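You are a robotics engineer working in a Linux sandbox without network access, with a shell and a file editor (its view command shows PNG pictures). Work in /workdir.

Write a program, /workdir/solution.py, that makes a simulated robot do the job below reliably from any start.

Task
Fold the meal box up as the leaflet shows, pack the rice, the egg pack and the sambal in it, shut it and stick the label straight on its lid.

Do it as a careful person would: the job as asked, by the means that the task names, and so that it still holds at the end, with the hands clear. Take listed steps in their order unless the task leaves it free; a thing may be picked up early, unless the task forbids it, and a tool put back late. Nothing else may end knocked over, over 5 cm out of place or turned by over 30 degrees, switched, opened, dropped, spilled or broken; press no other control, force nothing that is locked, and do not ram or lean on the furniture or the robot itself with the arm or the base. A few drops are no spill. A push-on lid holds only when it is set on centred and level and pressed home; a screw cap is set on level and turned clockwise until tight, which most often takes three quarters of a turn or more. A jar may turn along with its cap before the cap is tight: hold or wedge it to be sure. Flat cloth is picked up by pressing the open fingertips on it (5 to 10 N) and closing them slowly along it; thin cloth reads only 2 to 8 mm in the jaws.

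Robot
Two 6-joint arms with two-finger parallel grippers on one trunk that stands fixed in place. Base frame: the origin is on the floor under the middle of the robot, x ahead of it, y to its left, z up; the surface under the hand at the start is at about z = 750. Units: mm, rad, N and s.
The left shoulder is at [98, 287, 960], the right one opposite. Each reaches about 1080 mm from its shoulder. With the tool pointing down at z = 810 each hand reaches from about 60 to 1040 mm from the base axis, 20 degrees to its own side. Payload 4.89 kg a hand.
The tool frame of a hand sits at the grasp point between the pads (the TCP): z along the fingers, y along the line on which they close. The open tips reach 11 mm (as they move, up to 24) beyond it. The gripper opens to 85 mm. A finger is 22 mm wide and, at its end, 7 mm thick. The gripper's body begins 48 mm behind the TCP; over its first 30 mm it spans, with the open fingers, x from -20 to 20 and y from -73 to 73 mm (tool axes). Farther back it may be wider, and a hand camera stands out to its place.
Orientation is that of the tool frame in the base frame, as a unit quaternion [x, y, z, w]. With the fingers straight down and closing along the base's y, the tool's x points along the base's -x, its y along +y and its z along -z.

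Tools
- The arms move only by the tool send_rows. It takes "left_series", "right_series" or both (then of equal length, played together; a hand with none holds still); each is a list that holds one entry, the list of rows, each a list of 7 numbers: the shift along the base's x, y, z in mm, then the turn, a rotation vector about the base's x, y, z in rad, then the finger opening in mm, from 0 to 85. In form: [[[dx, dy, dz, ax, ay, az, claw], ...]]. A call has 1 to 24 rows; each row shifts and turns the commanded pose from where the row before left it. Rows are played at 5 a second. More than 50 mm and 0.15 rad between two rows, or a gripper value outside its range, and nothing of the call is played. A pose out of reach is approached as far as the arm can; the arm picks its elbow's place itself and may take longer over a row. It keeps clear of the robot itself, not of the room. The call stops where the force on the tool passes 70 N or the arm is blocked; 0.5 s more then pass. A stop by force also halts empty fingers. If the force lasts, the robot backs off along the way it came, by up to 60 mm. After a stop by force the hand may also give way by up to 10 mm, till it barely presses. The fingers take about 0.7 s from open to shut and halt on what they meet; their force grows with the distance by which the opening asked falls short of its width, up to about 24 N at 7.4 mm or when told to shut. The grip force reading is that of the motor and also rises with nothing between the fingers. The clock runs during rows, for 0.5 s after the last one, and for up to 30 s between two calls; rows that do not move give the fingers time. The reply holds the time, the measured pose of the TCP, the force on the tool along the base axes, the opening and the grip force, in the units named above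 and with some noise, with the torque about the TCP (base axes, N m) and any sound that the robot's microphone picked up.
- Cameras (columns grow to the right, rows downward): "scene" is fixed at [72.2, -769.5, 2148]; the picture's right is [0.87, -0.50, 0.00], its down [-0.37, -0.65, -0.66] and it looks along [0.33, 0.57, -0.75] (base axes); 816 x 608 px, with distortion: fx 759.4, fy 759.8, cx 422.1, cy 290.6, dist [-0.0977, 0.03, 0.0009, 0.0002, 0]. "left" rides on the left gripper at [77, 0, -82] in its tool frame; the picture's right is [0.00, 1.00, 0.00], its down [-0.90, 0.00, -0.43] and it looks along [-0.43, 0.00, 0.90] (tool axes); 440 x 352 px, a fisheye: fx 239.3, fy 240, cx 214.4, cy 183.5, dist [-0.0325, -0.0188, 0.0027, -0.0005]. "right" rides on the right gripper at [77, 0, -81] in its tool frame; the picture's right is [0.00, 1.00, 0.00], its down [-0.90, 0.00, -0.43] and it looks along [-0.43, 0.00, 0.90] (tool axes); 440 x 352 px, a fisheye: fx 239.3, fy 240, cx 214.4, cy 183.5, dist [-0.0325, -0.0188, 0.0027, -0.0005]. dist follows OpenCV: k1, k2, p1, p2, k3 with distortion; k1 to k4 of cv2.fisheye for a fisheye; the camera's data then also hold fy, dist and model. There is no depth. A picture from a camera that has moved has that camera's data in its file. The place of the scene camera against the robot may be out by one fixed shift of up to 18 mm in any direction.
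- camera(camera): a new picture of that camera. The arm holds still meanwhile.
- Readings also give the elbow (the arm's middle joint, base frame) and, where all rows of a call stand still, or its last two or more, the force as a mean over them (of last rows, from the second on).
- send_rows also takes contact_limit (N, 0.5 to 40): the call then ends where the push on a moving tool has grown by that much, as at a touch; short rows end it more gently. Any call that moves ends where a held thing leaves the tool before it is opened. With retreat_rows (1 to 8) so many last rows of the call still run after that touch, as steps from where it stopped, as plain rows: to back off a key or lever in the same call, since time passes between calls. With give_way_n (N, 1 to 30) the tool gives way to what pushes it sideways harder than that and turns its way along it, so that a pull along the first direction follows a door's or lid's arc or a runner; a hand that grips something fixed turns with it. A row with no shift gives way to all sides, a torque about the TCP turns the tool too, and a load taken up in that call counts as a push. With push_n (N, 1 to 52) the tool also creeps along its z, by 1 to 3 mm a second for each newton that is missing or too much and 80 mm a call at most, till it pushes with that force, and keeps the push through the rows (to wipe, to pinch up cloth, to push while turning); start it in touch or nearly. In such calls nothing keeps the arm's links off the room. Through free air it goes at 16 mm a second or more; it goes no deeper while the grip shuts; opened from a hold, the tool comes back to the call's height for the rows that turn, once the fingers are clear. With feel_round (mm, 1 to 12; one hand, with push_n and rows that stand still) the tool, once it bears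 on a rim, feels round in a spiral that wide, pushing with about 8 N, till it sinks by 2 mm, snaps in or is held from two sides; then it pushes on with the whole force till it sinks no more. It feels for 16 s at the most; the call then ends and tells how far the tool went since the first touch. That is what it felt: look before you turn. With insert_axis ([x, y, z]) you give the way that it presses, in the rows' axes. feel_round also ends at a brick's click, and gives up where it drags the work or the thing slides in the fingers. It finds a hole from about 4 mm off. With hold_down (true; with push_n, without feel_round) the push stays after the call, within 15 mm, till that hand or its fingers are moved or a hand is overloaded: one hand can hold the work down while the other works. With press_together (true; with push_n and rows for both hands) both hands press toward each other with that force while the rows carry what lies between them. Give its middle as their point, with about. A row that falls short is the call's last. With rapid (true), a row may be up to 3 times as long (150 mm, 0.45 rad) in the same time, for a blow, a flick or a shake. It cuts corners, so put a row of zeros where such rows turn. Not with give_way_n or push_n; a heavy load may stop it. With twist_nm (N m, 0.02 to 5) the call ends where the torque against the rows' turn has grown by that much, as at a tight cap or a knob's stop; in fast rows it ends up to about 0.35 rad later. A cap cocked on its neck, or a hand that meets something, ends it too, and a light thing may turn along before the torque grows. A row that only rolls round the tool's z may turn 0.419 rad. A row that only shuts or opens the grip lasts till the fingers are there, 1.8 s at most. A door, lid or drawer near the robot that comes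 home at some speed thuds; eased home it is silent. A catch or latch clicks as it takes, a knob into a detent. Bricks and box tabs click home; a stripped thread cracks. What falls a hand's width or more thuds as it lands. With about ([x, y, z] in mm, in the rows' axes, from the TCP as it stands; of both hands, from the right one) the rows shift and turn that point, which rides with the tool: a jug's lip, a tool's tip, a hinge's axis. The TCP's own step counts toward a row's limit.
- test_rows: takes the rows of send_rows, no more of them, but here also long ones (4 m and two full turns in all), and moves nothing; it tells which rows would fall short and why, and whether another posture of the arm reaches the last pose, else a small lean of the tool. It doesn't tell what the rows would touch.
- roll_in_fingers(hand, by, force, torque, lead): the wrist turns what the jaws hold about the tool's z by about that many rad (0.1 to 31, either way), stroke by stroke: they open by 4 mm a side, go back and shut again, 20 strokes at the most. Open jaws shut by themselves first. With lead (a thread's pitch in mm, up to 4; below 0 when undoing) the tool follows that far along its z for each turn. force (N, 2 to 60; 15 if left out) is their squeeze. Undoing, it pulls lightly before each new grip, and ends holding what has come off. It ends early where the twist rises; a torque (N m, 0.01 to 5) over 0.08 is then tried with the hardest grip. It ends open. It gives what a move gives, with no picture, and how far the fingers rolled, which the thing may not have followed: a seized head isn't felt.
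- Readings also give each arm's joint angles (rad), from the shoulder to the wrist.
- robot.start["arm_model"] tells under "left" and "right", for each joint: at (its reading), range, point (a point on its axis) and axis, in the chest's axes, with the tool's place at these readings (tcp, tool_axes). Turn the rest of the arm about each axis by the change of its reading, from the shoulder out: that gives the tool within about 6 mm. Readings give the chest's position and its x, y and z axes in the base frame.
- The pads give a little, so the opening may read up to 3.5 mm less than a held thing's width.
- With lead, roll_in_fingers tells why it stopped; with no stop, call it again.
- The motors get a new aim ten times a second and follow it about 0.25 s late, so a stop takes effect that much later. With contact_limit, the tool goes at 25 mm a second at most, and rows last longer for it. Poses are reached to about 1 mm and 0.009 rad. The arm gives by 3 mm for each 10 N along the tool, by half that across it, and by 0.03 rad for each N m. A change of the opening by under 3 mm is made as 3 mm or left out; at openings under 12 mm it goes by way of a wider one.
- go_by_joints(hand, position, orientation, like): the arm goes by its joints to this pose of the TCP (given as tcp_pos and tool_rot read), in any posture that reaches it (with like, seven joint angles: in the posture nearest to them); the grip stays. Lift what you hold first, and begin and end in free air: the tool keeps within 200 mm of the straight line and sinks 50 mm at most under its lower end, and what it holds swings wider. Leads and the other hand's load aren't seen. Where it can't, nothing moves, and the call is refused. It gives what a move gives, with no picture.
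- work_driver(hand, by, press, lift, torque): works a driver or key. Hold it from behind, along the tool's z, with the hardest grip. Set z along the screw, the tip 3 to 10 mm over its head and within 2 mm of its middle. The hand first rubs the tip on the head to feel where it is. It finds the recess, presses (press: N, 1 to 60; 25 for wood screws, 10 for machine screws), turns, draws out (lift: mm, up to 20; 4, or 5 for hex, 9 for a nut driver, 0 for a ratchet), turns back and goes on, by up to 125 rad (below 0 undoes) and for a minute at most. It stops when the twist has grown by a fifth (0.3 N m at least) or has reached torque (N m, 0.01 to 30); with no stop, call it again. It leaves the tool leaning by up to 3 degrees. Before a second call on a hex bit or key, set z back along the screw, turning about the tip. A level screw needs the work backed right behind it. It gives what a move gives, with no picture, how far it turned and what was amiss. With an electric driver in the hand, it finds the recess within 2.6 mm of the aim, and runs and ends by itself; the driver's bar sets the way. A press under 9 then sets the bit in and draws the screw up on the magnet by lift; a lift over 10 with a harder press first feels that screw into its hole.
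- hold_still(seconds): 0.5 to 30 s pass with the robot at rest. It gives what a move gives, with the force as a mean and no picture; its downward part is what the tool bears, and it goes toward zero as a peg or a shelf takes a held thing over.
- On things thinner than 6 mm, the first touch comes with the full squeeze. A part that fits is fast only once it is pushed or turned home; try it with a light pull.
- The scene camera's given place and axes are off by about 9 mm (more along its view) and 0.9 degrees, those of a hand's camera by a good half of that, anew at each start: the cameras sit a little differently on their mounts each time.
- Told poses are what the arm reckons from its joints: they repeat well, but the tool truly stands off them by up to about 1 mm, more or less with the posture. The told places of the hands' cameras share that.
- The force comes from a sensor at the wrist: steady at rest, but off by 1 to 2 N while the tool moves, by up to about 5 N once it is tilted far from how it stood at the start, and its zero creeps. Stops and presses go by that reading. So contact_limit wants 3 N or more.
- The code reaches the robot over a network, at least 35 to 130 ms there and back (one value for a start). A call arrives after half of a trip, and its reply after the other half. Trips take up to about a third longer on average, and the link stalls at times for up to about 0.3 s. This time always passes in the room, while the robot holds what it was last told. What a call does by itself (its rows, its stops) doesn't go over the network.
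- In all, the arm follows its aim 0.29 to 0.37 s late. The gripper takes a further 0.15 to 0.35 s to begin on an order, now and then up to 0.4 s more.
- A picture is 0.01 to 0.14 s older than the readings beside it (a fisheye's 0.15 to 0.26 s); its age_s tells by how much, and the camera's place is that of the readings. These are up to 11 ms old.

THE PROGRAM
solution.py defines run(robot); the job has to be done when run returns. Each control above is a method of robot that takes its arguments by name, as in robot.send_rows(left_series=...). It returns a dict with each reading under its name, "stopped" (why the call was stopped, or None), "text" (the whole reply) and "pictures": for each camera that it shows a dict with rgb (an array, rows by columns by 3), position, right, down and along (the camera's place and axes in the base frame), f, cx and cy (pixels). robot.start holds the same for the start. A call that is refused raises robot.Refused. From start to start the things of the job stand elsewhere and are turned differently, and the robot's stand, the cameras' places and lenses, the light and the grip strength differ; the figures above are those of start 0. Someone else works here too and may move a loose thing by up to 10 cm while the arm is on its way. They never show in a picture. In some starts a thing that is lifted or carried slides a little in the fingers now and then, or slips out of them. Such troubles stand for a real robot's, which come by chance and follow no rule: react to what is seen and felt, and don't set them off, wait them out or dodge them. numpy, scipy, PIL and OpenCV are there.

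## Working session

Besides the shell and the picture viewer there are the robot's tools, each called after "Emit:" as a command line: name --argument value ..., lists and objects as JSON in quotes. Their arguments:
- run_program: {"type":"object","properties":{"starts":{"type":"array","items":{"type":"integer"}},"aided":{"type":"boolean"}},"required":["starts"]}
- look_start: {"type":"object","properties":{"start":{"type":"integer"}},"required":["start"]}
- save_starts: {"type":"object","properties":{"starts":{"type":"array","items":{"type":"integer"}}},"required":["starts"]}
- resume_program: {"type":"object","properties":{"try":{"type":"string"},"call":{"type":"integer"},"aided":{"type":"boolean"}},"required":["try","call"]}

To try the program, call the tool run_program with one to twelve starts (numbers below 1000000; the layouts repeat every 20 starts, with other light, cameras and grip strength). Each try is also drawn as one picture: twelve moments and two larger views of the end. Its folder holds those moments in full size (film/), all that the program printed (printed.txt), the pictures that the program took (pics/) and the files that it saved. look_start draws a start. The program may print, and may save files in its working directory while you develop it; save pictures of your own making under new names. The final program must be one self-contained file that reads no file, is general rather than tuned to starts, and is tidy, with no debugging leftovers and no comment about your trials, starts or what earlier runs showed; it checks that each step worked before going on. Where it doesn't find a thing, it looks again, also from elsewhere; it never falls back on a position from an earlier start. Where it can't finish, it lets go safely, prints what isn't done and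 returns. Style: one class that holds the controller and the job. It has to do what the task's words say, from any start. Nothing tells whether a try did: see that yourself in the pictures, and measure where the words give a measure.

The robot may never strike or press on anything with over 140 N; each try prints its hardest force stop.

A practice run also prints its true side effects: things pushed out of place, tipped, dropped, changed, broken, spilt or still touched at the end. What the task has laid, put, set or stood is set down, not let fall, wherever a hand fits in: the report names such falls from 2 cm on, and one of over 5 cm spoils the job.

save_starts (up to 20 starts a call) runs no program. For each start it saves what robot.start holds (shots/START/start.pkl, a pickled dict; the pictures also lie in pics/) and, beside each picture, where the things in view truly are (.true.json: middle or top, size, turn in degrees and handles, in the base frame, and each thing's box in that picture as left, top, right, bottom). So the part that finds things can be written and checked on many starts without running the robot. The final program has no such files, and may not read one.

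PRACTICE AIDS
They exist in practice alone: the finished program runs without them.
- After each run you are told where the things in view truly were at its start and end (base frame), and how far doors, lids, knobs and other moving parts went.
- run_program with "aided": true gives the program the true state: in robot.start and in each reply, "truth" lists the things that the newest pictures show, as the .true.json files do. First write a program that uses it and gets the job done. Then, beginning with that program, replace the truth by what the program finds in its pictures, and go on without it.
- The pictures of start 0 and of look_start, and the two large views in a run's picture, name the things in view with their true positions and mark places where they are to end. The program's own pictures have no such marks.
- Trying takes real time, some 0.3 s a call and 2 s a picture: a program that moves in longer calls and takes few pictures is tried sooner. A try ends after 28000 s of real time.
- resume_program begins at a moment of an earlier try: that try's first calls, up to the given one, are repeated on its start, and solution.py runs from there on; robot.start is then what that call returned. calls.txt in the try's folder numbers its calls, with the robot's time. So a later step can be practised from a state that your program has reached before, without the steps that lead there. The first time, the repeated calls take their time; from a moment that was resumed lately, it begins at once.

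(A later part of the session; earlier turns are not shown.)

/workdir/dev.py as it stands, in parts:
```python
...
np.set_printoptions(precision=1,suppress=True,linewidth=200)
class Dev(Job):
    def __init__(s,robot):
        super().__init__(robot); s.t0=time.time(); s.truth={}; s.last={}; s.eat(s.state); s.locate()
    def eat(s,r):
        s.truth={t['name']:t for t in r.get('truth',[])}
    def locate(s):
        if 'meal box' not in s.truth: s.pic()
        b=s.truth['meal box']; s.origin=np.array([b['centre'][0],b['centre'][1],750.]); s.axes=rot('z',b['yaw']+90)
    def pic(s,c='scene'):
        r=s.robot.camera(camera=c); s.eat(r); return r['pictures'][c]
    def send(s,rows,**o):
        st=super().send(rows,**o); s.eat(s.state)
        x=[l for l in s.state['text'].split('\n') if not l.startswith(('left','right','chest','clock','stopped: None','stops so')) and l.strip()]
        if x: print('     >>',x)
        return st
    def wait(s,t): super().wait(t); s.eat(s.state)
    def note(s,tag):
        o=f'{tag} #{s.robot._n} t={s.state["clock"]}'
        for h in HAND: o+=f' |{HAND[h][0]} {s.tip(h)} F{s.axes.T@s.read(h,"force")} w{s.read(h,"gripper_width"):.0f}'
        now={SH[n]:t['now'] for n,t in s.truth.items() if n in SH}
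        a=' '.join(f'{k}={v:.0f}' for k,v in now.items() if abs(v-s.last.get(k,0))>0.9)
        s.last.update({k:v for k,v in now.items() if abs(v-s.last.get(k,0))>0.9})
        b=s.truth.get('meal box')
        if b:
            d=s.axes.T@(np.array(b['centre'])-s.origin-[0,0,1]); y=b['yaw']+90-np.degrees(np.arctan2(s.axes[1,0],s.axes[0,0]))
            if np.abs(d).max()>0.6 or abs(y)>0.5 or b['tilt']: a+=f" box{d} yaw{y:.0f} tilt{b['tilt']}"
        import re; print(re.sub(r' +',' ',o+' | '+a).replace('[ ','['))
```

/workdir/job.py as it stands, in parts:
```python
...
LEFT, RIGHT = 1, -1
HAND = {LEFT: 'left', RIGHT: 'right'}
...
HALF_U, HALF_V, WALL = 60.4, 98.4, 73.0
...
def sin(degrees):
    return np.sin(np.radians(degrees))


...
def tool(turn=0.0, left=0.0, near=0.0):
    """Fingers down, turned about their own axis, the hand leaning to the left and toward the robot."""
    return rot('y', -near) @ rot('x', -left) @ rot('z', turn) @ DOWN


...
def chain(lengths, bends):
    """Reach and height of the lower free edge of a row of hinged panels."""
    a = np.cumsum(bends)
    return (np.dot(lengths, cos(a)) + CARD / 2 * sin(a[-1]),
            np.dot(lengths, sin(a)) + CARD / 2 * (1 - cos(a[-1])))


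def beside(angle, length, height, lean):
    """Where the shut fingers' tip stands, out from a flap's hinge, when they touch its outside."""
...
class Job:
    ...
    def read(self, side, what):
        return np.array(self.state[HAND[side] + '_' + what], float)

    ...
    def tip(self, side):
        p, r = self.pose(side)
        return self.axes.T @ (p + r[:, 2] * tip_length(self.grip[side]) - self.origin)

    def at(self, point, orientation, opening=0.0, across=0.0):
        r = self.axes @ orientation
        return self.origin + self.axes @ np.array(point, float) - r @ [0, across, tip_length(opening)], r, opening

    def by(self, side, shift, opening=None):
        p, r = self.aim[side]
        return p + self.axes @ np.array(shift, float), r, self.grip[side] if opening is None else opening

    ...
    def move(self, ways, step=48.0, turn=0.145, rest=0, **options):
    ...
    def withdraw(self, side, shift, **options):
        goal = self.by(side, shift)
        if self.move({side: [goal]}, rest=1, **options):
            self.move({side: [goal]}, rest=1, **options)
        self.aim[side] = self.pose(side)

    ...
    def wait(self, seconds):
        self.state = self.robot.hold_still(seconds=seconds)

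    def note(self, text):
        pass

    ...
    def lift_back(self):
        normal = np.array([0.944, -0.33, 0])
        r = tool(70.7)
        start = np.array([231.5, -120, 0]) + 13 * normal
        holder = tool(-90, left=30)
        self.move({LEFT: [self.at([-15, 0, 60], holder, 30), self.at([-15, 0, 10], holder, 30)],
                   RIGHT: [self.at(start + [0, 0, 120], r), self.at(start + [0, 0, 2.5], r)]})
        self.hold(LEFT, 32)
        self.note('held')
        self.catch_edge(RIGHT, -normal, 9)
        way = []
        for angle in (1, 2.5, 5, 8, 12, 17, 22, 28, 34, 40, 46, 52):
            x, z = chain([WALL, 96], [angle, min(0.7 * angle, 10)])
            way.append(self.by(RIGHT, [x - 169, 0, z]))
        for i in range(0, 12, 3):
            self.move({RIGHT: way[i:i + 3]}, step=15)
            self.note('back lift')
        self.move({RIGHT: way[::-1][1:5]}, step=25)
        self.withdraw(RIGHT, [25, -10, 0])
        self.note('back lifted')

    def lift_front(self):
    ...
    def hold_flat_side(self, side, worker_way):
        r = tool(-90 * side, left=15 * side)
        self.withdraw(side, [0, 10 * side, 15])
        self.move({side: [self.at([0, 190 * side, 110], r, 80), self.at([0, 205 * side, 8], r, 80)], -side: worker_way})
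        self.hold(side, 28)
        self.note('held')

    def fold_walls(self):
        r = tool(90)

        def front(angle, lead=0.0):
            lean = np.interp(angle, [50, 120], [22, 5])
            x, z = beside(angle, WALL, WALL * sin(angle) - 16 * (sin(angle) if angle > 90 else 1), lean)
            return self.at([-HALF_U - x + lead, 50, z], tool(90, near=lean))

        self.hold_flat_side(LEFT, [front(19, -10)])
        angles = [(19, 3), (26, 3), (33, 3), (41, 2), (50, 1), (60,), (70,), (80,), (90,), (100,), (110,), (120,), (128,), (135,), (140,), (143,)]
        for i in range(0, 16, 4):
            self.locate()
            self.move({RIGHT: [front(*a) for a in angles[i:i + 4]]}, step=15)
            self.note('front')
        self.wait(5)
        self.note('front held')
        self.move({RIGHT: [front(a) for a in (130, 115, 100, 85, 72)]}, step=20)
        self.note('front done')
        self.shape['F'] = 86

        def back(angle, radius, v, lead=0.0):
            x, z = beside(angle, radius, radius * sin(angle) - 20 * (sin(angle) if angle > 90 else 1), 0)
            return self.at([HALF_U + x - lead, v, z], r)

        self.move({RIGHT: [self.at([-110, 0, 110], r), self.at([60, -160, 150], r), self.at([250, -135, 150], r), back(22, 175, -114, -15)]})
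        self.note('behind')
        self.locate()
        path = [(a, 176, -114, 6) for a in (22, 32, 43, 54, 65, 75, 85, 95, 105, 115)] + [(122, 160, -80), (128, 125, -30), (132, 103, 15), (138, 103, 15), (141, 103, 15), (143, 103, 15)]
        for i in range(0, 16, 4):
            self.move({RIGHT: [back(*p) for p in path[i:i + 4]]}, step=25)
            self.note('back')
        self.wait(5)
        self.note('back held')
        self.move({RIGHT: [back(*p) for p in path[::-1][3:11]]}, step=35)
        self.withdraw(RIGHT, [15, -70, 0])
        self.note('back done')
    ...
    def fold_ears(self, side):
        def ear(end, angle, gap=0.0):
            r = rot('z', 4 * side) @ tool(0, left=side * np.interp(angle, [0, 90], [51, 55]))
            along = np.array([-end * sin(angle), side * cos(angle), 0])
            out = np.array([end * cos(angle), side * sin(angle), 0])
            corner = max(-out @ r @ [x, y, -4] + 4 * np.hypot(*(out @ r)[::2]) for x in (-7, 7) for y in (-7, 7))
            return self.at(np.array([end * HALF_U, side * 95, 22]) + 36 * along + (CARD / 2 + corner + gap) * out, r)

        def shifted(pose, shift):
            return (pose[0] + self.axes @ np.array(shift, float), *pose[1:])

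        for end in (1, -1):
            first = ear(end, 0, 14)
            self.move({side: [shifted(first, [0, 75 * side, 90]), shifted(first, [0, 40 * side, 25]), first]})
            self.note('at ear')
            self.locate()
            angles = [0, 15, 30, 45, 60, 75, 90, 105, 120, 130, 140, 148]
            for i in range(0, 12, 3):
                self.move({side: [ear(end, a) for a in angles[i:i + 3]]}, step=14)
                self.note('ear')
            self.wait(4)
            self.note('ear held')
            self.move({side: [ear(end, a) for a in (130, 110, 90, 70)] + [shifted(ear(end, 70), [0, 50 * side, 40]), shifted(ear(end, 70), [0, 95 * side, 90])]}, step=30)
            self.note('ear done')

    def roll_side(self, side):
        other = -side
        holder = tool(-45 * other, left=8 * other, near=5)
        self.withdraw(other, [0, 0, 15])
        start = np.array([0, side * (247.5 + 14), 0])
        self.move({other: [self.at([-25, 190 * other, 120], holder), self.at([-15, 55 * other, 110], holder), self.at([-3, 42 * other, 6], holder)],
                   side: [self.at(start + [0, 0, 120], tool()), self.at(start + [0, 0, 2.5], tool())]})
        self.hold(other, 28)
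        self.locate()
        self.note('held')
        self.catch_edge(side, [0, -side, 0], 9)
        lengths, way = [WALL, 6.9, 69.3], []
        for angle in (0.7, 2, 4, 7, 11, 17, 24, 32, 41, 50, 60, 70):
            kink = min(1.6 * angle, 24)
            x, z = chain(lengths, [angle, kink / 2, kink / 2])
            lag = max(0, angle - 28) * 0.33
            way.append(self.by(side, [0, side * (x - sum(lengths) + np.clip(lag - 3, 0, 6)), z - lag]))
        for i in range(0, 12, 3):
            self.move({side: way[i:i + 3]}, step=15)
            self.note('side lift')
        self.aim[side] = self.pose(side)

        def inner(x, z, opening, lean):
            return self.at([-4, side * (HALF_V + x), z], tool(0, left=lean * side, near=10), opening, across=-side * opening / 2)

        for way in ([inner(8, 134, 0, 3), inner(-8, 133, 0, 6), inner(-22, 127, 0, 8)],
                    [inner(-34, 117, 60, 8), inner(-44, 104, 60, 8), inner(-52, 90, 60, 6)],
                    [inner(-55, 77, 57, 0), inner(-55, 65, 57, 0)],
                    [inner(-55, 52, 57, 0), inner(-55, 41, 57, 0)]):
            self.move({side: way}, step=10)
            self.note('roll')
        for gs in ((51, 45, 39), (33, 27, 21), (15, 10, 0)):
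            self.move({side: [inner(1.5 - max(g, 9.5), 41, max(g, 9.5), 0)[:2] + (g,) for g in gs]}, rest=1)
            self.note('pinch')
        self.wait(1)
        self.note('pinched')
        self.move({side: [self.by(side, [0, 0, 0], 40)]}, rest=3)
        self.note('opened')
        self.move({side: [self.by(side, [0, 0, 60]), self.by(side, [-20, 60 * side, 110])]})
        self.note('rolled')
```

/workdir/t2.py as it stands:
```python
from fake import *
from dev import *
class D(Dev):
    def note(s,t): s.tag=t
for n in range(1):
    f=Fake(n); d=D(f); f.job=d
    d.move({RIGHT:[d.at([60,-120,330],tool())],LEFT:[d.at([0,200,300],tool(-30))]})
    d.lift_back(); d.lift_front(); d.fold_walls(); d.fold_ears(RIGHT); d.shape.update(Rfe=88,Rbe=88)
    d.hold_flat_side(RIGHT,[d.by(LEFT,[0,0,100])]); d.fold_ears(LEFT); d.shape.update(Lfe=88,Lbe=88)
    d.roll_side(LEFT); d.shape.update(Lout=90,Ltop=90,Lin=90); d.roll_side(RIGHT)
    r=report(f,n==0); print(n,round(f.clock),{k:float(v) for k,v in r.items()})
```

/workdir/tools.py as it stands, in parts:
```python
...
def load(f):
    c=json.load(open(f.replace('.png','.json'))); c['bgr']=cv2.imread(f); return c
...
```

Emit:
run_program --starts '[0]' --aided true

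```text
start 0: the program ran to its end; ended at 111 s after 53 calls; force stops 0; side effects: meal left inner is still touched; picture: runs/021_start0/film.png
truly, at the start (base frame, mm): meal box middle [505.0, 119.0, 751.0], turned -92.0 degrees; rice middle [712.0, 333.0, 768.0], turned 15.0 degrees; meal box inside top [509.0, 119.0, 753.0], turned -92.0 degrees; egg pack middle [690.0, 415.0, 768.0], turned 15.0 degrees; sambal middle [670.0, 493.0, 767.0], turned 15.0 degrees; label middle [673.0, -202.0, 825.0], turned -94.0 degrees; meal box right back ear middle [596.0, -6.0, 751.0], turned to 0.0 degrees (shut 90.0, open 0.0); meal box right outer wall middle [500.0, -16.0, 751.0], turned to -0.0 degrees (shut 90.0, open 0.0); meal box right wall top middle [499.0, -56.0, 751.0], turned to 0.0 degrees (shut 90.0, open 0.0); meal box right inner wall middle [498.0, -95.0, 751.0], turned to 0.0 degrees (shut 90.0, open 0.0); meal board middle [689.0, 420.0, 765.0], turned 15.0 degrees; meal box right lid wing middle [693.0, -2.0, 751.0], turned to 0.0 degrees (shut 90.0, open 0.0); meal box left inner wall middle [512.0, 333.0, 751.0], turned to 0.0 degrees (shut 90.0, open 0.0); meal box back wall middle [602.0, 116.0, 751.0], turned to -0.0 degrees (shut 90.0, open 0.0); meal box right front ear middle [405.0, 0.0, 751.0], turned to -0.0 degrees (shut 90.0, open 0.0); meal box left wall top middle [511.0, 294.0, 751.0], turned to 0.0 degrees (shut 90.0, open 0.0)
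truly, at the end (base frame, mm): meal box middle [509.0, 120.0, 752.0], turned -91.0 degrees; rice middle [712.0, 333.0, 768.0], turned 15.0 degrees; meal box inside top [513.0, 120.0, 753.0], turned -91.0 degrees; egg pack middle [690.0, 415.0, 768.0], turned 15.0 degrees; sambal middle [670.0, 493.0, 767.0], turned 15.0 degrees; label middle [673.0, -202.0, 825.0], turned -94.0 degrees; meal box left inner wall middle [514.0, 334.0, 751.0], turned to 0.6 degrees (shut 90.0, open 0.0); meal box left wall top middle [513.0, 295.0, 751.0], turned to -0.5 degrees (shut 90.0, open 0.0); meal box left outer wall middle [512.0, 255.0, 751.0], turned to -0.0 degrees (shut 90.0, open 0.0); meal box left front ear middle [443.0, 243.0, 786.0], turned to -0.8 degrees (shut 90.0, open 0.0); meal box left back ear middle [607.0, 240.0, 759.0], turned to -0.0 degrees (shut 90.0, open 0.0); meal box right inner wall middle [505.0, -94.0, 752.0], turned to -0.0 degrees (shut 90.0, open 0.0); meal box right wall top middle [506.0, -55.0, 752.0], turned to 0.0 degrees (shut 90.0, open 0.0); meal box right front ear middle [466.0, 22.0, 792.0], turned to 81.8 degrees (shut 90.0, open 0.0); meal box right outer wall middle [507.0, -15.0, 752.0], turned to 0.0 degrees (shut 90.0, open 0.0); meal box right back ear middle [602.0, -4.0, 759.0], turned to -0.0 degrees (shut 90.0, open 0.0)
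truly, parts that move: meal box right back ear turns from 90 (shut) to 0 (open) degrees: 0 at the start, 0 to 0 on the way, -0 at the end; meal box right outer wall turns from 90 (shut) to 0 (open) degrees: -0 at the start, -0 to 0.3 on the way, 0 at the end; meal box right wall top turns from 90 (shut) to 0 (open) degrees: 0 at the start, 0 to 0 on the way, 0 at the end; meal box right inner wall turns from 90 (shut) to 0 (open) degrees: 0 at the start, 0 to 0 on the way, -0 at the end; meal box right lid wing turns from 90 (shut) to 0 (open) degrees: 0 at the start, -0.1 to 11.6 on the way, 1.1 at the end; meal box left inner wall turns from 90 (shut) to 0 (open) degrees: 0 at the start, -0.4 to 0.6 on the way, 0.6 at the end; meal box back wall turns from 90 (shut) to 0 (open) degrees: -0 at the start, -0 to 44.9 on the way, 12.4 at the end; meal box right front ear turns from 90 (shut) to 0 (open) degrees: -0 at the start, -7.4 to 141.9 on the way, 81.8 at the end
 -0.3] w0 | box[0. 0. 1.] yaw0 tilt0
back #33 t=63.0 |l [0.3 203.5 2.6] F[-1.7 -4.5 26.7] w85 |r [54.3 -113.9 155.8] F[0.7 0.3 -0.3] w0 | box[0. 0. 1.] yaw0 tilt0
back #34 t=65.5 |l [0.3 203.5 2.6] F[-2. -4.3 27.3] w85 |r [5.8 -30.1 83.4] F[-0.2 0.5 -0.3] w0 | box[0. 0. 1.] yaw0 tilt0
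back #35 t=67.5 |l [0.3 203.5 2.6] F[-2. -4.1 27.2] w85 |r [2.3 14.7 50.7] F[0.3 0.8 0. ] w0 | box[0. 0. 1.] yaw0 tilt0
back held #36 t=73.0 |l [0.3 203.5 2.6] F[-2. -4.1 27.1] w85 |r [2.3 14.7 50.7] F[0.4 0.8 0.5] w0 | box[0. 0. 1.] yaw0 tilt0
back done #38 t=78.2 |l [0.3 203.6 2.6] F[-2. -4.1 27.4] w85 |r [128.6 -183.5 149.8] F[-0.2 0.7 0.1] w0 | box[0. 0. 1.] yaw0 tilt0
at ear #40 t=83.1 |l [0.3 203.6 2.6] F[-2.3 -3.8 27. ] w85 |r [88.2 -131.6 22.1] F[0.5 -0.8 1.4] w0 | box[0. 0. 1.] yaw0 tilt0
ear #41 t=84.5 |l [0.3 203.6 2.6] F[-1.8 -3.3 27.1] w85 |r [53.5 -133.2 22.1] F[0. -0.6 1. ] w0 | box[0. 0. 1.] yaw0 tilt0
ear #42 t=86.7 |l [0.3 203.6 2.6] F[-2.1 -3.6 27.2] w85 |r [28.5 -112.2 22.4] F[0.3 -0.9 1.2] w0 | box[0. 0. 1.] yaw0 tilt0
ear #43 t=88.0 |l [0.3 203.6 2.6] F[-2.1 -4.3 27. ] w85 |r [25.7 -84.1 22.3] F[0. -0.9 0.9] w0 | box[0. 0. 1.] yaw0 tilt0
ear #44 t=89.4 |l [0.3 203.6 2.6] F[-2.4 -3.7 27. ] w85 |r [33.5 -69.9 22.5] F[-0.5 -0.6 1.3] w0 | box[0. 0. 1.] yaw0 tilt0
ear held #45 t=93.9 |l [0.3 203.6 2.5] F[-1.9 -3.5 27.2] w85 |r [33.4 -69.9 22.3] F[-0.5 -0.7 1. ] w0 | box[0. 0. 1.] yaw0 tilt0
ear done #46 t=96.6 |l [0.3 203.7 2.5] F[-2.3 -2.8 26.8] w85 |r [30. -210.2 112.5] F[0.2 -0.7 0.9] w0 | box[0. 0. 1.] yaw0 tilt0
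at ear #47 t=98.6 |l [0.2 203.8 2.2] F[-1.8 -4.3 26.9] w85 |r [-86.5 -130.8 22.1] F[0.4 -1.2 0.9] w0 | box[0. 0. 1.] yaw0 tilt0
ear #48 t=99.9 |l [0.3 203.8 2.2] F[-1.7 -3.6 26.6] w85 |r [-52. -131.6 22.1] F[-2.3 -0.7 0.7] w0 | Rfe=31 F=91 box[1. 0. 1.] yaw0 tilt0
ear #49 t=101.2 |l [0.3 203.8 2.2] F[-2. -3.9 26.8] w85 |r [-26.6 -110.9 22.3] F[-0.9 -2.2 1.4] w0 | Rfe=74 box[1. 0. 1.] yaw0 tilt0
ear #50 t=102.6 |l [0.3 203.9 2.2] F[-1.8 -3.5 26.8] w85 |r [-23.3 -85.6 22.3] F[0. -2.4 1. ] w0 | Rfe=118 F=87 box[1. 0. 1.] yaw0 tilt0
ear #51 t=103.9 |l [0.3 203.9 2.2] F[-1.8 -3.5 26.8] w85 |r [-30.3 -71.1 22.6] F[0.6 -1.7 1.1] w0 | Rfe=142 F=79 box[1. 0. 1.] yaw0 tilt0
ear held #52 t=108.4 |l [0.3 203.9 2.2] F[-1.9 -3.6 26.6] w85 |r [-30.3 -71. 22.6] F[0.7 -1.6 1.2] w0 | box[0. 0. 1.] yaw0 tilt0
ear done #53 t=111.2 |l [0.2 203.9 2.2] F[-1.8 -3. 26.4] w85 |r [-28.4 -209.7 112. ] F[-0.3 -0.8 0.7] w0 | Rfe=82 box[0. 0. 1.] yaw0 tilt0
230.01485323905945
```

```bash
cd /workdir && head -30 runs/021_start0/printed.txt
```

```text
held #5 t=7.0 |l [-14.4 0.2 7.5] F[-4.9 1.9 32.1] w32 |r [243.4 -124.5 2.6] F[0.2 0.2 -0.2] w0 | 
landed #6 t=9.2 |l [-14.4 0.2 7.5] F[-4.3 2. 31.9] w32 |r [243.3 -124.5 0. ] F[0.4 0.5 3.6] w0 | 
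edge #7 t=11.8 |l [-14.4 0.2 7.5] F[-3.4 1. 29.8] w32 |r [238.2 -122.2 0.1] F[8.2 -0.4 1.5] w0 | 
back lift #8 t=13.1 |l [-14.6 0.2 7.5] F[-4. 1. 29.9] w32 |r [236.3 -122.6 19.5] F[9. -2.1 0.6] w0 | Rwing=3 B=4 lid=4
back lift #9 t=14.9 |l [-14.6 0.2 7.5] F[-3.4 1.1 29.6] w32 |r [224.1 -122.4 63.6] F[6.2 -2.3 0.3] w0 | Rwing=9 B=13 lid=13
back lift #10 t=16.6 |l [-14.6 0.2 7.5] F[-4.5 1.9 31.2] w32 |r [199. -122.3 107. ] F[5.4 -1.8 1.7] w0 | Rwing=11 B=28 lid=14
back lift #11 t=18.5 |l [-14.5 0.1 7.4] F[-4.7 2.4 32.4] w32 |r [159.1 -122.3 143.3] F[4.8 -2.7 4.1] w0 | Rwing=12 B=45
back lifted #13 t=21.2 |l [-14.5 0.2 7.4] F[-4.6 1.9 32.6] w32 |r [231.7 -132. 91.9] F[-0.1 0.1 -0.2] w0 | Rwing=1 B=11 lid=0
landed #16 t=27.1 |l [-14.6 0.2 7.6] F[-3.6 0.7 32.1] w32 |r [-146.7 -21.8 -0.1] F[0.3 -0.3 4.6] w0 | 
edge #17 t=29.6 |l [-14.6 0.2 7.6] F[-3.1 0.8 31.7] w32 |r [-138.6 -21.5 -0.1] F[-10.6 0.7 6.9] w0 | 
front lift #18 t=33.6 |l [-13.9 0.2 7.6] F[-2.3 0.4 31.1] w32 |r [-113.3 -22. 53.9] F[-8.3 -0.5 3.3] w0 | F=48 box[1. 0. 0.] yaw0 tilt0
front lifted #19 t=34.7 |l [-13.8 0.2 7.6] F[-3.4 0.8 31.6] w32 |r [-143.7 -22.4 40.8] F[0.2 0.2 0. ] w0 | F=19 box[1. 0. 0.] yaw0 tilt0
     >> ['stopped in row 2 (left hand): the held thing left the tool; the commanded pose is now the measured one']
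held #24 t=41.3 |l [0.3 204.2 2.7] F[-2.1 -5. 27.5] w85 |r [-147.4 50.3 7.9] F[-0.1 0.4 -0.6] w0 | B=12 box[1. 0. 1.] yaw0 tilt0
front #25 t=42.8 |l [-0.5 204.4 2.7] F[-2.3 -4.7 27.3] w85 |r [-122.7 49.7 31. ] F[-3.7 -0.4 -2.1] w0 | F=40 box[2. 0.1 1. ] yaw1 tilt0
front #26 t=44.5 |l [1.3 204.4 2.6] F[-1.9 -4.4 27.4] w85 |r [-84.3 50. 56.1] F[-2.9 1.4 -0.6] w0 | F=78 box[1. 1. 1.] yaw0 tilt0
front #27 t=46.0 |l [0.3 203.4 2.6] F[-1.9 -4.7 27.3] w85 |r [-43. 49.6 50.3] F[-2.8 1.7 1.6] w0 | F=117
front #28 t=47.5 |l [0.3 203.4 2.7] F[-1.6 -4.1 26.7] w85 |r [-24.5 49.8 37.2] F[-7. -1.3 5.7] w0 | F=138 Lfe=-3 Rfe=-3
front held #29 t=53.1 |l [0.3 203.5 2.7] F[-1.8 -4.1 27. ] w85 |r [-23.7 49.8 36.2] F[-4.8 -0.6 4.3] w0 | F=140 Lfe=-7 Rfe=-7
front done #30 t=54.8 |l [0.4 203.5 2.6] F[-1.4 -4.6 26.9] w85 |r [-92.8 49.7 54.4] F[0.2 0.3 -0.8] w0 | F=81 Lfe=-1 Rfe=-1 box[0. 0. 1.] yaw0 tilt0
behind #31 t=58.5 |l [0.4 203.5 2.6] F[-1.9 -4.3 27.1] w85 |r [250.2 -114.5 45.4] F[0.4 0.6 0.1] w0 | box[0. 0. 1.] yaw0 tilt0
back #32 t=60.7 |l [0.3 203.5 2.6] F[-1.5 -4. 26.8] w85 |r [171.1 -114.2 123. ] F[-0.1 0.2 -0.3] w0 | box[0. 0. 1.] yaw0 tilt0
back #33 t=63.0 |l [0.3 203.5 2.6] F[-1.7 -4.5 26.7] w85 |r [54.3 -113.9 155.8] F[0.7 0.3 -0.3] w0 | box[0. 0. 1.] yaw0 tilt0
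back #34 t=65.5 |l [0.3 203.5 2.6] F[-2. -4.3 27.3] w85 |r [5.8 -30.1 83.4] F[-0.2 0.5 -0.3] w0 | box[0. 0. 1.] yaw0 tilt0
back #35 t=67.5 |l [0.3 203.5 2.6] F[-2. -4.1 27.2] w85 |r [2.3 14.7 50.7] F[0.3 0.8 0. ] w0 | box[0. 0. 1.] yaw0 tilt0
back held #36 t=73.0 |l [0.3 203.5 2.6] F[-2. -4.1 27.1] w85 |r [2.3 14.7 50.7] F[0.4 0.8 0.5] w0 | box[0. 0. 1.] yaw0 tilt0
back done #38 t=78.2 |l [0.3 203.6 2.6] F[-2. -4.1 27.4] w85 |r [128.6 -183.5 149.8] F[-0.2 0.7 0.1] w0 | box[0. 0. 1.] yaw0 tilt0
at ear #40 t=83.1 |l [0.3 203.6 2.6] F[-2.3 -3.8 27. ] w85 |r [88.2 -131.6 22.1] F[0.5 -0.8 1.4] w0 | box[0. 0. 1.] yaw0 tilt0
ear #41 t=84.5 |l [0.3 203.6 2.6] F[-1.8 -3.3 27.1] w85 |r [53.5 -133.2 22.1] F[0. -0.6 1. ] w0 | box[0. 0. 1.] yaw0 tilt0
ear #42 t=86.7 |l [0.3 203.6 2.6] F[-2.1 -3.6 27.2] w85 |r [28.5 -112.2 22.4] F[0.3 -0.9 1.2] w0 | box[0. 0. 1.] yaw0 tilt0
```

```bash
cd /workdir && head -8 runs/019_start0/calls.txt; tail -2 runs/019_start0/calls.txt; ls -la runs/021_start0 | head -20
```

```text
1 1.5 s send_rows
2 1.6 s camera
3 4.5 s send_rows
4 6.9 s send_rows
5 6.9 s camera
6 8.5 s send_rows
7 10.0 s send_rows
8 11.5 s send_rows
27 41.3 s send_rows
28 42.8 s send_rows
total 1376
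drwxr-xr-x  4 agent agent    4096 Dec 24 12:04 .
drwxr-xr-x 22 agent agent    4096 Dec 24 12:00 ..
-rw-r--r--  1 agent agent    1041 Jan  1  1970 calls.txt
drwxr-xr-x  2 agent agent    4096 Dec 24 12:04 film
-rw-r--r--  1 agent agent 1376101 Jan  1  1970 film.png
drwxr-xr-x  2 agent agent    4096 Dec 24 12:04 pics
-rw-r--r--  1 agent agent    5114 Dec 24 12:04 printed.txt
-rw-r--r--  1 agent agent     329 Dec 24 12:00 solution.py
```

```bash
cd /workdir && python3 - <<'EOF'
s=open('job.py').read()
s=s.replace("for angle in (1, 2.5, 5, 8, 12, 17, 22, 28, 34, 40, 46, 52):","for angle in (1, 2.5, 5, 8, 12, 17, 22, 28, 34, 40, 46, 52, 58, 64, 70):")
s=s.replace('''        for i in range(0, 12, 3):
            self.move({RIGHT: way[i:i + 3]}, step=15)
            self.note('back lift')
        self.move({RIGHT: way[::-1][1:5]}, step=25)
        self.withdraw(RIGHT, [25, -10, 0])
''','''        self.move({RIGHT: way}, step=18)
        self.note('back lift')
        self.move({RIGHT: way[::-1][1:7]}, step=25)
        self.withdraw(RIGHT, [25, -10, 0])
''')
s=s.replace("(128,), (135,), (140,), (143,)]","(130,), (138,), (144,), (149,)]")
s=s.replace("for i in range(0, 16, 4):\n            self.locate()\n            self.move({RIGHT: [front(*a) for a in angles[i:i + 4]]}, step=15)","for i in range(0, 16, 8):\n            self.locate()\n            self.move({RIGHT: [front(*a) for a in angles[i:i + 8]]}, step=15)")
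s=s.replace("radius * sin(angle) - 20 * (sin(angle) if angle > 90 else 1), 0)","radius * sin(angle) - np.interp(angle, [30, 90], [25, 20]) * (sin(angle) if angle > 90 else 1), 0)")
s=s.replace("back(22, 175, -114, -15)","back(25, 176, -114, -15)").replace("for a in (22, 32, 43,","for a in (25, 34, 43,").replace("(138, 103, 15), (141, 103, 15), (143, 103, 15)","(138, 103, 15), (143, 103, 15), (147, 103, 15)")
s=s.replace("angles = [0, 15, 30, 45, 60, 75, 90, 105, 120, 130, 140, 148]\n            for i in range(0, 12, 3):\n                self.move({side: [ear(end, a) for a in angles[i:i + 3]]}, step=14)","angles = [0, 15, 30, 45, 60, 75, 90, 105, 120, 134, 146, 156]\n            for i in range(0, 12, 6):\n                self.move({side: [ear(end, a) for a in angles[i:i + 6]]}, step=14)")
old=s[s.index("        lengths, way = [WALL, 6.9, 69.3], []"):]
new='''        lengths, way = [WALL, 6.9, 69.3], []
        for angle in (0.7, 2, 4, 7, 11, 17, 24, 32, 40, 48):
            kink = min(1.4 * angle, 20)
            x, z = chain(lengths, [angle, kink / 2, kink / 2])
            way.append(self.by(side, [0, side * (x - sum(lengths)), z]))
        for i in range(0, 10, 5):
            self.move({side: way[i:i + 5]}, step=18)
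            self.note('side lift')
        self.move({side: way[::-1][1:5]}, step=25)
        self.withdraw(side, [0, 22 * side, 0])
        self.note('side lifted')
        self.locate()

        def pusher(angle, kink, lead=0.0):
            x, z = chain(lengths[:2], [angle, kink / 2])
            slope = angle + kink
            lean = np.interp(slope, [60, 130], [0, 12])
            dx, dz = beside(slope, lengths[2], lengths[2] * sin(slope) - np.interp(slope, [30, 90], [24, 15]) * (sin(slope) if slope > 90 else 1), lean)
            return self.at([-3, side * (HALF_V + x + dx - lead), z + dz], tool(0, left=lean * side, near=lean * 0.8))

        def roller(x, z, opening, lean):
            return self.at([-3, side * (HALF_V + x), z - 3.3], tool(0, left=lean * side, near=10), opening, across=-side * (opening / 2 + 3.5))

        self.move({side: [pusher(17, 2, -14)]})
        for way in ([pusher(17, 2, 4), pusher(26, 10, 3), pusher(38, 16, 2), pusher(52, 18)],
                    [pusher(66, 18), pusher(80, 18), pusher(91, 22), pusher(91, 40)],
                    [roller(-46, 116, 30, 12), roller(-55, 100, 64, 12), roller(-58, 84, 64, 10)],
                    [roller(-57, 70, 55, 5), roller(-56.5, 57, 55, 0), roller(-56.5, 44, 55, 0)]):
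            self.move({side: way}, step=14)
            self.note('roll')
        for gs in ((49, 43, 37), (31, 25, 19), (13, 9.5, 0)):
            self.move({side: [roller(-2 - max(g, 9.5), 44, max(g, 9.5), 0)[:2] + (g,) for g in gs]}, rest=1)
            self.note('pinch')
        self.wait(1)
        self.note('pinched')
        self.move({side: [self.by(side, [0, 0, 0], 36)]}, rest=3)
        self.note('opened')
        self.move({side: [self.by(side, [0, 0, 60]), self.by(side, [-20, 60 * side, 110])]})
        self.note('rolled')
'''
s=s.replace(old,new)
s=s.replace("self.at([-3, 42 * other, 6], holder)]","self.at([-3, 33 * other, 6], holder)]").replace("self.at([-15, 55 * other, 110], holder)","self.at([-15, 45 * other, 110], holder)")
s=s.replace("side: [self.at(start + [0, 0, 120], tool()),","side: [self.by(side, [0, 0, 40], 0), self.at(start + [0, 0, 120], tool()),")
open('job.py','w').write(s)
s=open('dev.py').read()
s=s.replace("class Dev(Job):",'''import pickle
class Tape:
    """records calls; on a resume, serves the first n calls from an earlier try's tape"""
    def __init__(s,robot,tr=None,n=0):
        s.r=robot; s.Refused=robot.Refused; s.n=n; s._n=0
        s.tape=pickle.load(open(f'/workdir/runs/{tr}/tape.pkl','rb'))[:n+1] if tr else [('start',{},robot.start)]
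        s.start=s.tape[0][2]
    @property
    def live(s): return s._n>=s.n
    def __getattr__(s,name):
        def call(**kw):
            s._n+=1
            if s._n<=s.n:
                nm,k,r=s.tape[s._n]
                if nm!=name: raise RuntimeError(f'tape mismatch at {s._n}: {nm} vs {name}')
                return r
            r=getattr(s.r,name)(**kw); s.tape.append((name,kw,r)); return r
        return call
    def save(s): pickle.dump(s.tape,open('tape.pkl','wb'))
class Dev(Job):''')
s=s.replace("        if x: print('     >>',x)","        if x and getattr(s.robot,'live',1): print('     >>',x)")
s=s.replace("        import re; print(","        import re\n        if getattr(s.robot,'live',1): print(")
s=s.replace("o=f'{tag} #{s.robot._n} t={s.state[\"clock\"]}'\n        for h in HAND: o+=","o=f'{tag} #{s.robot._n} t={s.state[\"clock\"]}'\n        for h in HAND:\n            cur=np.r_[s.tip(h),s.read(h,'force')]\n            if np.abs(cur-s.last.get(h,cur+9)).max()<1.5: continue\n            s.last[h]=cur; o+=")
s=s.replace("if np.abs(d).max()>0.6 or","if np.abs(d).max()>1.1 or")
open('dev.py','w').write(s)
EOF
cat > solution.py <<'EOF'
import sys; sys.path.insert(0,'/workdir')
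from dev import *
def run(robot):
    t=Tape(robot)
    try:
        d=Dev(t)
        d.move({RIGHT:[d.at([60,-120,330],tool())],LEFT:[d.at([0,200,300],tool(-30))]}); d.pic()
        d.lift_back()
        d.lift_front(); d.pic()
        d.fold_walls(); d.pic()
        d.fold_ears(RIGHT)
        d.hold_flat_side(RIGHT,[d.by(LEFT,[0,0,100])]); d.pic()
        d.fold_ears(LEFT); d.pic()
        d.roll_side(LEFT); d.pic()
        print(time.time()-d.t0)
    finally: t.save()
EOF
python3 t2.py
```

```text
0 201 {(30, 'at ear', 'r', 'foll+/Rbe'): 5.6, (35, 'at ear', 'r', 'link+/Rfe'): 5.6, (36, 'ear', 'r', 'link-/Rfe'): 3.2, (36, 'ear', 'r', 'palm/Rfe'): 4.5, (36, 'ear', 'r', 'link+/Rfe'): 5.4, (43, 'at ear', 'l', 'foll-/Lbe'): 5.6, (48, 'at ear', 'l', 'link-/Lfe'): 5.6, (49, 'ear', 'l', 'link+/Lfe'): 3.2, (49, 'ear', 'l', 'palm/Lfe'): 4.5, (49, 'ear', 'l', 'link-/Lfe'): 5.4, (73, 'rolled', 'l', 'coup+/Ltop'): 1.9, (73, 'rolled', 'l', 'coup+/Lin'): 2.2, (74, 'rolled', 'l', 'coup+/Lin'): 0.4, (74, 'rolled', 'l', 'coup+/Ltop'): 0.5, (74, 'rolled', 'l', 'coup+/Lout'): 5.4}
```

Emit:
run_program --starts '[0]' --aided true

```text
start 0: the program ran to its end; ended at 178 s after 78 calls; force stops 0; side effects: meal is still touched; picture: runs/022_start0/film.png
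truly, at the start (base frame, mm): meal box middle [505.0, 119.0, 751.0], turned -92.0 degrees; rice middle [712.0, 333.0, 768.0], turned 15.0 degrees; meal box inside top [509.0, 119.0, 753.0], turned -92.0 degrees; egg pack middle [690.0, 415.0, 768.0], turned 15.0 degrees; sambal middle [670.0, 493.0, 767.0], turned 15.0 degrees; label middle [673.0, -202.0, 825.0], turned -94.0 degrees; meal box right back ear middle [596.0, -6.0, 751.0], turned to 0.0 degrees (shut 90.0, open 0.0); meal box right outer wall middle [500.0, -16.0, 751.0], turned to -0.0 degrees (shut 90.0, open 0.0); meal box right wall top middle [499.0, -56.0, 751.0], turned to 0.0 degrees (shut 90.0, open 0.0); meal box right inner wall middle [498.0, -95.0, 751.0], turned to 0.0 degrees (shut 90.0, open 0.0); meal board middle [689.0, 420.0, 765.0], turned 15.0 degrees; meal box right lid wing middle [693.0, -2.0, 751.0], turned to 0.0 degrees (shut 90.0, open 0.0); meal box left inner wall middle [512.0, 333.0, 751.0], turned to 0.0 degrees (shut 90.0, open 0.0); meal box back wall middle [602.0, 116.0, 751.0], turned to -0.0 degrees (shut 90.0, open 0.0); meal box right front ear middle [405.0, 0.0, 751.0], turned to -0.0 degrees (shut 90.0, open 0.0); meal box left wall top middle [511.0, 294.0, 751.0], turned to 0.0 degrees (shut 90.0, open 0.0)
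truly, at the end (base frame, mm): meal box middle [539.0, 108.0, 751.0], turned -99.0 degrees; rice middle [712.0, 333.0, 768.0], turned 15.0 degrees; meal box inside top [543.0, 107.0, 753.0], turned -99.0 degrees; egg pack middle [690.0, 415.0, 768.0], turned 15.0 degrees; sambal middle [670.0, 493.0, 767.0], turned 15.0 degrees; label middle [673.0, -202.0, 825.0], turned -94.0 degrees; meal box front wall middle [468.0, 119.0, 786.0], turned to 72.1 degrees (shut 90.0, open 0.0); meal box right front ear middle [479.0, 21.0, 793.0], turned to 88.3 degrees (shut 90.0, open 0.0); meal box right outer wall middle [518.0, -25.0, 752.0], turned to 0.0 degrees (shut 90.0, open 0.0); meal box back wall middle [634.0, 93.0, 761.0], turned to 14.3 degrees (shut 90.0, open 0.0); meal box left front ear middle [487.0, 240.0, 785.0], turned to -1.0 degrees (shut 90.0, open 0.0); meal box right wall top middle [512.0, -65.0, 752.0], turned to 0.0 degrees (shut 90.0, open 0.0); meal box right back ear middle [613.0, -28.0, 760.0], turned to 0.0 degrees (shut 90.0, open 0.0); meal box left outer wall middle [560.0, 241.0, 752.0], turned to 0.0 degrees (shut 90.0, open 0.0); meal box left wall top middle [567.0, 281.0, 752.0], turned to -0.4 degrees (shut 90.0, open 0.0); meal box left inner wall middle [573.0, 319.0, 752.0], turned to 0.4 degrees (shut 90.0, open 0.0)
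truly, parts that move: meal box right back ear turns from 90 (shut) to 0 (open) degrees: 0 at the start, 0 to 0 on the way, 0 at the end; meal box right outer wall turns from 90 (shut) to 0 (open) degrees: -0 at the start, -0 to -0 on the way, 0 at the end; meal box right wall top turns from 90 (shut) to 0 (open) degrees: 0 at the start, 0 to 0 on the way, 0 at the end; meal box right inner wall turns from 90 (shut) to 0 (open) degrees: 0 at the start, 0 to 0 on the way, 0 at the end; meal box right lid wing turns from 90 (shut) to 0 (open) degrees: 0 at the start, -0.5 to 11.2 on the way, 0.5 at the end; meal box left inner wall turns from 90 (shut) to 0 (open) degrees: 0 at the start, -0.4 to 0.6 on the way, 0.4 at the end; meal box back wall turns from 90 (shut) to 0 (open) degrees: -0 at the start, -0 to 27 on the way, 14.3 at the end; meal box right front ear turns from 90 (shut) to 0 (open) degrees: -0 at the start, -15.9 to 153 on the way, 88.3 at the end
 | box[3. 0.2 1. ] yaw1 tilt0
ear done #42 t=103.8 |r [-28. -209.8 110.7] F[0.1 -0.5 0.8] w0 | Rfe=89 box[3. 0.2 1. ] yaw1 tilt0
     >> ['stopped in row 3 (left hand): the held thing left the tool; the commanded pose is now the measured one']
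held #45 t=108.7 |l [-1.5 203.3 67.4] F[-0.3 -0.5 1.2] w81 |r [-23.9 -220.9 98.4] F[0.4 -0.3 1.6] w81 | box[5. 0.3 14. ] yaw1 tilt13
at ear #47 t=112.5 |l [87.5 131.5 22.1] F[-1.2 -0.5 3. ] w0 |r [-23.8 -221.2 83.4] F[-0.5 -0.9 1.7] w81 | box[5. 0.3 14. ] yaw1 tilt13
ear #48 t=114.4 |l [28.3 112. 22.6] F[-1.2 0.4 2.9] w0 |r [-32.7 -220.8 83.4] F[-0.2 -1. 1.5] w81 | B=13 box[0. 0. 14.] yaw0 tilt13
ear #49 t=116.3 |l [35. 66.6 21.6] F[-1.1 -0.2 3.1] w0 | box[0. 0. 14.] yaw0 tilt13
ear held #50 t=121.0 | box[0. 0. 14.] yaw0 tilt13
ear done #51 t=123.7 |l [29.1 210.1 112.4] F[-0.8 -0.9 2.8] w0 | box[0. 0. 14.] yaw0 tilt13
at ear #52 t=125.6 |l [-86.6 131. 21.8] F[-0.9 -0.2 3.5] w0 | box[0. 0. 14.] yaw0 tilt13
ear #53 t=127.9 |l [-27.4 110.6 21.4] F[-1. -0.1 3.3] w0 | Lfe=-1 box[26. -0.1 16. ] yaw-9 tilt15
ear #54 t=129.8 |l [-34.3 67.2 21.9] F[-1.2 -0.1 2.8] w0 | box[31.5 -14.9 17. ] yaw-6 tilt16
ear held #55 t=134.4 | box[31.5 -14.9 17. ] yaw-6 tilt16
ear done #56 t=137.1 |l [-28.5 210. 111.6] F[-0.8 -0.1 2.8] w0 | box[33.5 -12.8 17. ] yaw-7 tilt16
held #60 t=145.1 |l [-63.9 268.6 2.2] F[-0.1 -0.4 0.5] w0 |r [-31.3 -23.9 3.9] F[-4.8 -5.7 28.9] w0 | F=72 B=14
landed #61 t=147.2 |l [-63.4 268.6 -0.2] F[-0. -0.4 4.4] w0 | 
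edge #62 t=149.8 |l [-63.6 260.4 -0.1] F[0. 2.5 4.5] w0 | 
side lift #63 t=152.4 |l [-63.8 251. 44.7] F[0.5 -0.6 0.5] w0 | box[0.8 1.1 0. ] yaw0 tilt0
side lift #64 t=154.9 |l [-63.6 190.1 122.7] F[0.3 -0.2 0.1] w0 | box[0.8 1.1 0. ] yaw0 tilt0
side lifted #66 t=157.6 |l [-63.6 264.2 64. ] F[0.2 -0.6 0.4] w0 | box[0.8 1.1 0. ] yaw0 tilt0
roll #68 t=161.7 |l [-2.5 185.1 111.8] F[0.7 -0.1 -0.1] w0 | 
roll #69 t=164.6 |l [-3.4 66.4 122.8] F[-0.7 -0.6 0.6] w0 |r [-31.8 -24.5 3.9] F[-3.3 -4.6 28.7] w0 | 
roll #70 t=166.5 |l [-1.8 75.3 75.3] F[-0.2 -0.7 0.6] w64 |r [-31.8 -24.5 3.9] F[-3.9 -5.1 30.2] w0 | 
roll #71 t=167.8 |l [-2.8 73. 41.8] F[0. 1.7 2. ] w55 | 
pinch #72 t=169.4 |l [-2.9 81.2 41.4] F[0.2 -1.2 0. ] w37 |r [-31.7 -24.5 3.9] F[-3.8 -3.9 28.6] w0 | 
pinch #73 t=170.9 |l [-3.2 90.2 41.1] F[-0. -1.2 -0.3] w19 | 
pinch #74 t=173.2 |l [-2.9 95. 41.4] F[-0.2 -0.9 -0.2] w0 | 
pinched #75 t=174.8 | 
opened #76 t=176.9 | 
rolled #77 t=178.4 |l [-23.1 155.3 152.1] F[-0. -1. -0.4] w36 | 
378.2832591533661
```

```bash
cd /workdir && head -50 runs/022_start0/printed.txt
```

```text
held #4 t=7.1 |l [-14.5 0.2 7.4] F[-6. -0.2 32.3] w32 |r [243.3 -124.7 2.5] F[0.1 0.8 0.5] w0 | 
landed #5 t=9.2 |r [243.5 -124.3 -0.1] F[0.6 0.4 3.3] w0 | 
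edge #6 t=11.8 |r [237.8 -122.6 0. ] F[9.4 -3.2 0.9] w0 | 
back lift #7 t=15.5 |r [108.5 -121.8 162.1] F[-0.2 0.5 -0.3] w0 | B=12
back lifted #9 t=18.6 |l [-14.6 0.2 7.5] F[-2.8 0.6 32.2] w32 |r [220.8 -132.1 105.8] F[-0.2 0.1 -0.3] w0 | 
landed #11 t=24.4 |r [-146.4 -21.2 -0.1] F[1.5 0.4 2.6] w0 | 
edge #12 t=26.9 |r [-138.2 -21.4 -0.1] F[-9.7 -0.1 7.4] w0 | 
front lift #13 t=30.9 |r [-113.3 -21.9 53.2] F[-9.4 -1.8 5.1] w0 | F=48
front lifted #14 t=32.0 |r [-143.6 -21.7 40.1] F[0.3 0.2 -0.4] w0 | F=19
     >> ['stopped in row 2 (left hand): the held thing left the tool; the commanded pose is now the measured one']
held #19 t=38.6 |l [0.7 204.9 2.4] F[-2.2 -5.4 27.2] w86 |r [-147.1 49.3 8. ] F[-0.3 0.1 -0.6] w0 | B=14
front #20 t=40.9 |r [-84.6 50. 56.1] F[-3.4 1.6 -0.7] w0 | F=78 box[2. 0.1 1. ] yaw1 tilt0
front #21 t=43.2 |r [-21.4 50.1 35.4] F[-9.5 -2.6 12.5] w0 | F=140 Lfe=-6 Rfe=-6
front held #22 t=48.8 |r [-19.9 50.2 33.5] F[-4.6 -0.5 8. ] w0 | F=144 Lfe=-16 Rfe=-16
front done #23 t=50.5 |r [-92.6 49.6 54.3] F[-0. 0.8 -0.7] w0 | F=83 Lfe=-3 Rfe=-3
behind #24 t=54.2 |r [248.3 -114. 50.1] F[-0. 0.7 -0.1] w0 | lid=4
back #25 t=56.4 |l [0.2 205.7 2. ] F[-3.9 1.9 26.4] w86 |r [174.9 -117.3 123.3] F[6.5 -6.7 6.2] w0 | Rwing=11 lid=30 B=27 box[-7. 1.9 0. ] yaw-2 tilt0
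back #26 t=58.9 |r [54.3 -114.2 155.9] F[0.4 0.6 -0.2] w0 | Rwing=1 box[-7. 1.9 1. ] yaw-2 tilt0
back #27 t=61.4 |r [5.6 -30.2 83.2] F[0.2 0.4 -0.5] w0 | B=11 box[-7. 1.9 1. ] yaw-2 tilt0
back #28 t=63.3 |r [-0. 14.5 45.7] F[0.1 0.6 -0.3] w0 | box[-7. 1.9 1. ] yaw-2 tilt0
back held #29 t=69.1 | box[-6. 1.9 1. ] yaw-2 tilt0
back done #31 t=73.5 |r [128.6 -184.1 149.3] F[-0.1 0.6 0.1] w0 | box[-6. 1.9 1. ] yaw-2 tilt0
at ear #33 t=78.2 |l [0.3 205.7 2. ] F[-2.3 1.6 27.4] w86 |r [87.8 -132.1 21.3] F[-0.3 -0.9 1.1] w0 | box[-6. 0.9 1. ] yaw-2 tilt0
ear #34 t=80.4 |r [28.2 -112.5 20.7] F[0.3 -1.2 1. ] w0 | 
ear #35 t=82.3 |r [36.1 -67.8 21.5] F[-0.1 -0.9 0.7] w0 | 
ear held #36 t=86.9 | 
ear done #37 t=90.5 |r [30.9 -210.7 111.3] F[0.1 -0.6 0.9] w0 | 
at ear #38 t=92.5 |r [-85.8 -131.5 20.8] F[0.7 -0.9 0.8] w0 | 
ear #39 t=94.6 |r [-26.4 -111.4 21.5] F[-0.3 -2.2 1.7] w0 | Rfe=72 box[3. 0.2 1. ] yaw1 tilt0
ear #40 t=96.5 |r [-32.8 -68. 21.6] F[0.7 -2.1 0.8] w0 | Rfe=153 F=76 box[3. 0.2 1. ] yaw1 tilt0
ear held #41 t=101.1 | box[3. 0.2 1. ] yaw1 tilt0
ear done #42 t=103.8 |r [-28. -209.8 110.7] F[0.1 -0.5 0.8] w0 | Rfe=89 box[3. 0.2 1. ] yaw1 tilt0
     >> ['stopped in row 3 (left hand): the held thing left the tool; the commanded pose is now the measured one']
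held #45 t=108.7 |l [-1.5 203.3 67.4] F[-0.3 -0.5 1.2] w81 |r [-23.9 -220.9 98.4] F[0.4 -0.3 1.6] w81 | box[5. 0.3 14. ] yaw1 tilt13
at ear #47 t=112.5 |l [87.5 131.5 22.1] F[-1.2 -0.5 3. ] w0 |r [-23.8 -221.2 83.4] F[-0.5 -0.9 1.7] w81 | box[5. 0.3 14. ] yaw1 tilt13
ear #48 t=114.4 |l [28.3 112. 22.6] F[-1.2 0.4 2.9] w0 |r [-32.7 -220.8 83.4] F[-0.2 -1. 1.5] w81 | B=13 box[0. 0. 14.] yaw0 tilt13
ear #49 t=116.3 |l [35. 66.6 21.6] F[-1.1 -0.2 3.1] w0 | box[0. 0. 14.] yaw0 tilt13
ear held #50 t=121.0 | box[0. 0. 14.] yaw0 tilt13
ear done #51 t=123.7 |l [29.1 210.1 112.4] F[-0.8 -0.9 2.8] w0 | box[0. 0. 14.] yaw0 tilt13
at ear #52 t=125.6 |l [-86.6 131. 21.8] F[-0.9 -0.2 3.5] w0 | box[0. 0. 14.] yaw0 tilt13
ear #53 t=127.9 |l [-27.4 110.6 21.4] F[-1. -0.1 3.3] w0 | Lfe=-1 box[26. -0.1 16. ] yaw-9 tilt15
ear #54 t=129.8 |l [-34.3 67.2 21.9] F[-1.2 -0.1 2.8] w0 | box[31.5 -14.9 17. ] yaw-6 tilt16
ear held #55 t=134.4 | box[31.5 -14.9 17. ] yaw-6 tilt16
ear done #56 t=137.1 |l [-28.5 210. 111.6] F[-0.8 -0.1 2.8] w0 | box[33.5 -12.8 17. ] yaw-7 tilt16
held #60 t=145.1 |l [-63.9 268.6 2.2] F[-0.1 -0.4 0.5] w0 |r [-31.3 -23.9 3.9] F[-4.8 -5.7 28.9] w0 | F=72 B=14
landed #61 t=147.2 |l [-63.4 268.6 -0.2] F[-0. -0.4 4.4] w0 | 
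edge #62 t=149.8 |l [-63.6 260.4 -0.1] F[0. 2.5 4.5] w0 | 
side lift #63 t=152.4 |l [-63.8 251. 44.7] F[0.5 -0.6 0.5] w0 | box[0.8 1.1 0. ] yaw0 tilt0
side lift #64 t=154.9 |l [-63.6 190.1 122.7] F[0.3 -0.2 0.1] w0 | box[0.8 1.1 0. ] yaw0 tilt0
side lifted #66 t=157.6 |l [-63.6 264.2 64. ] F[0.2 -0.6 0.4] w0 | box[0.8 1.1 0. ] yaw0 tilt0
```

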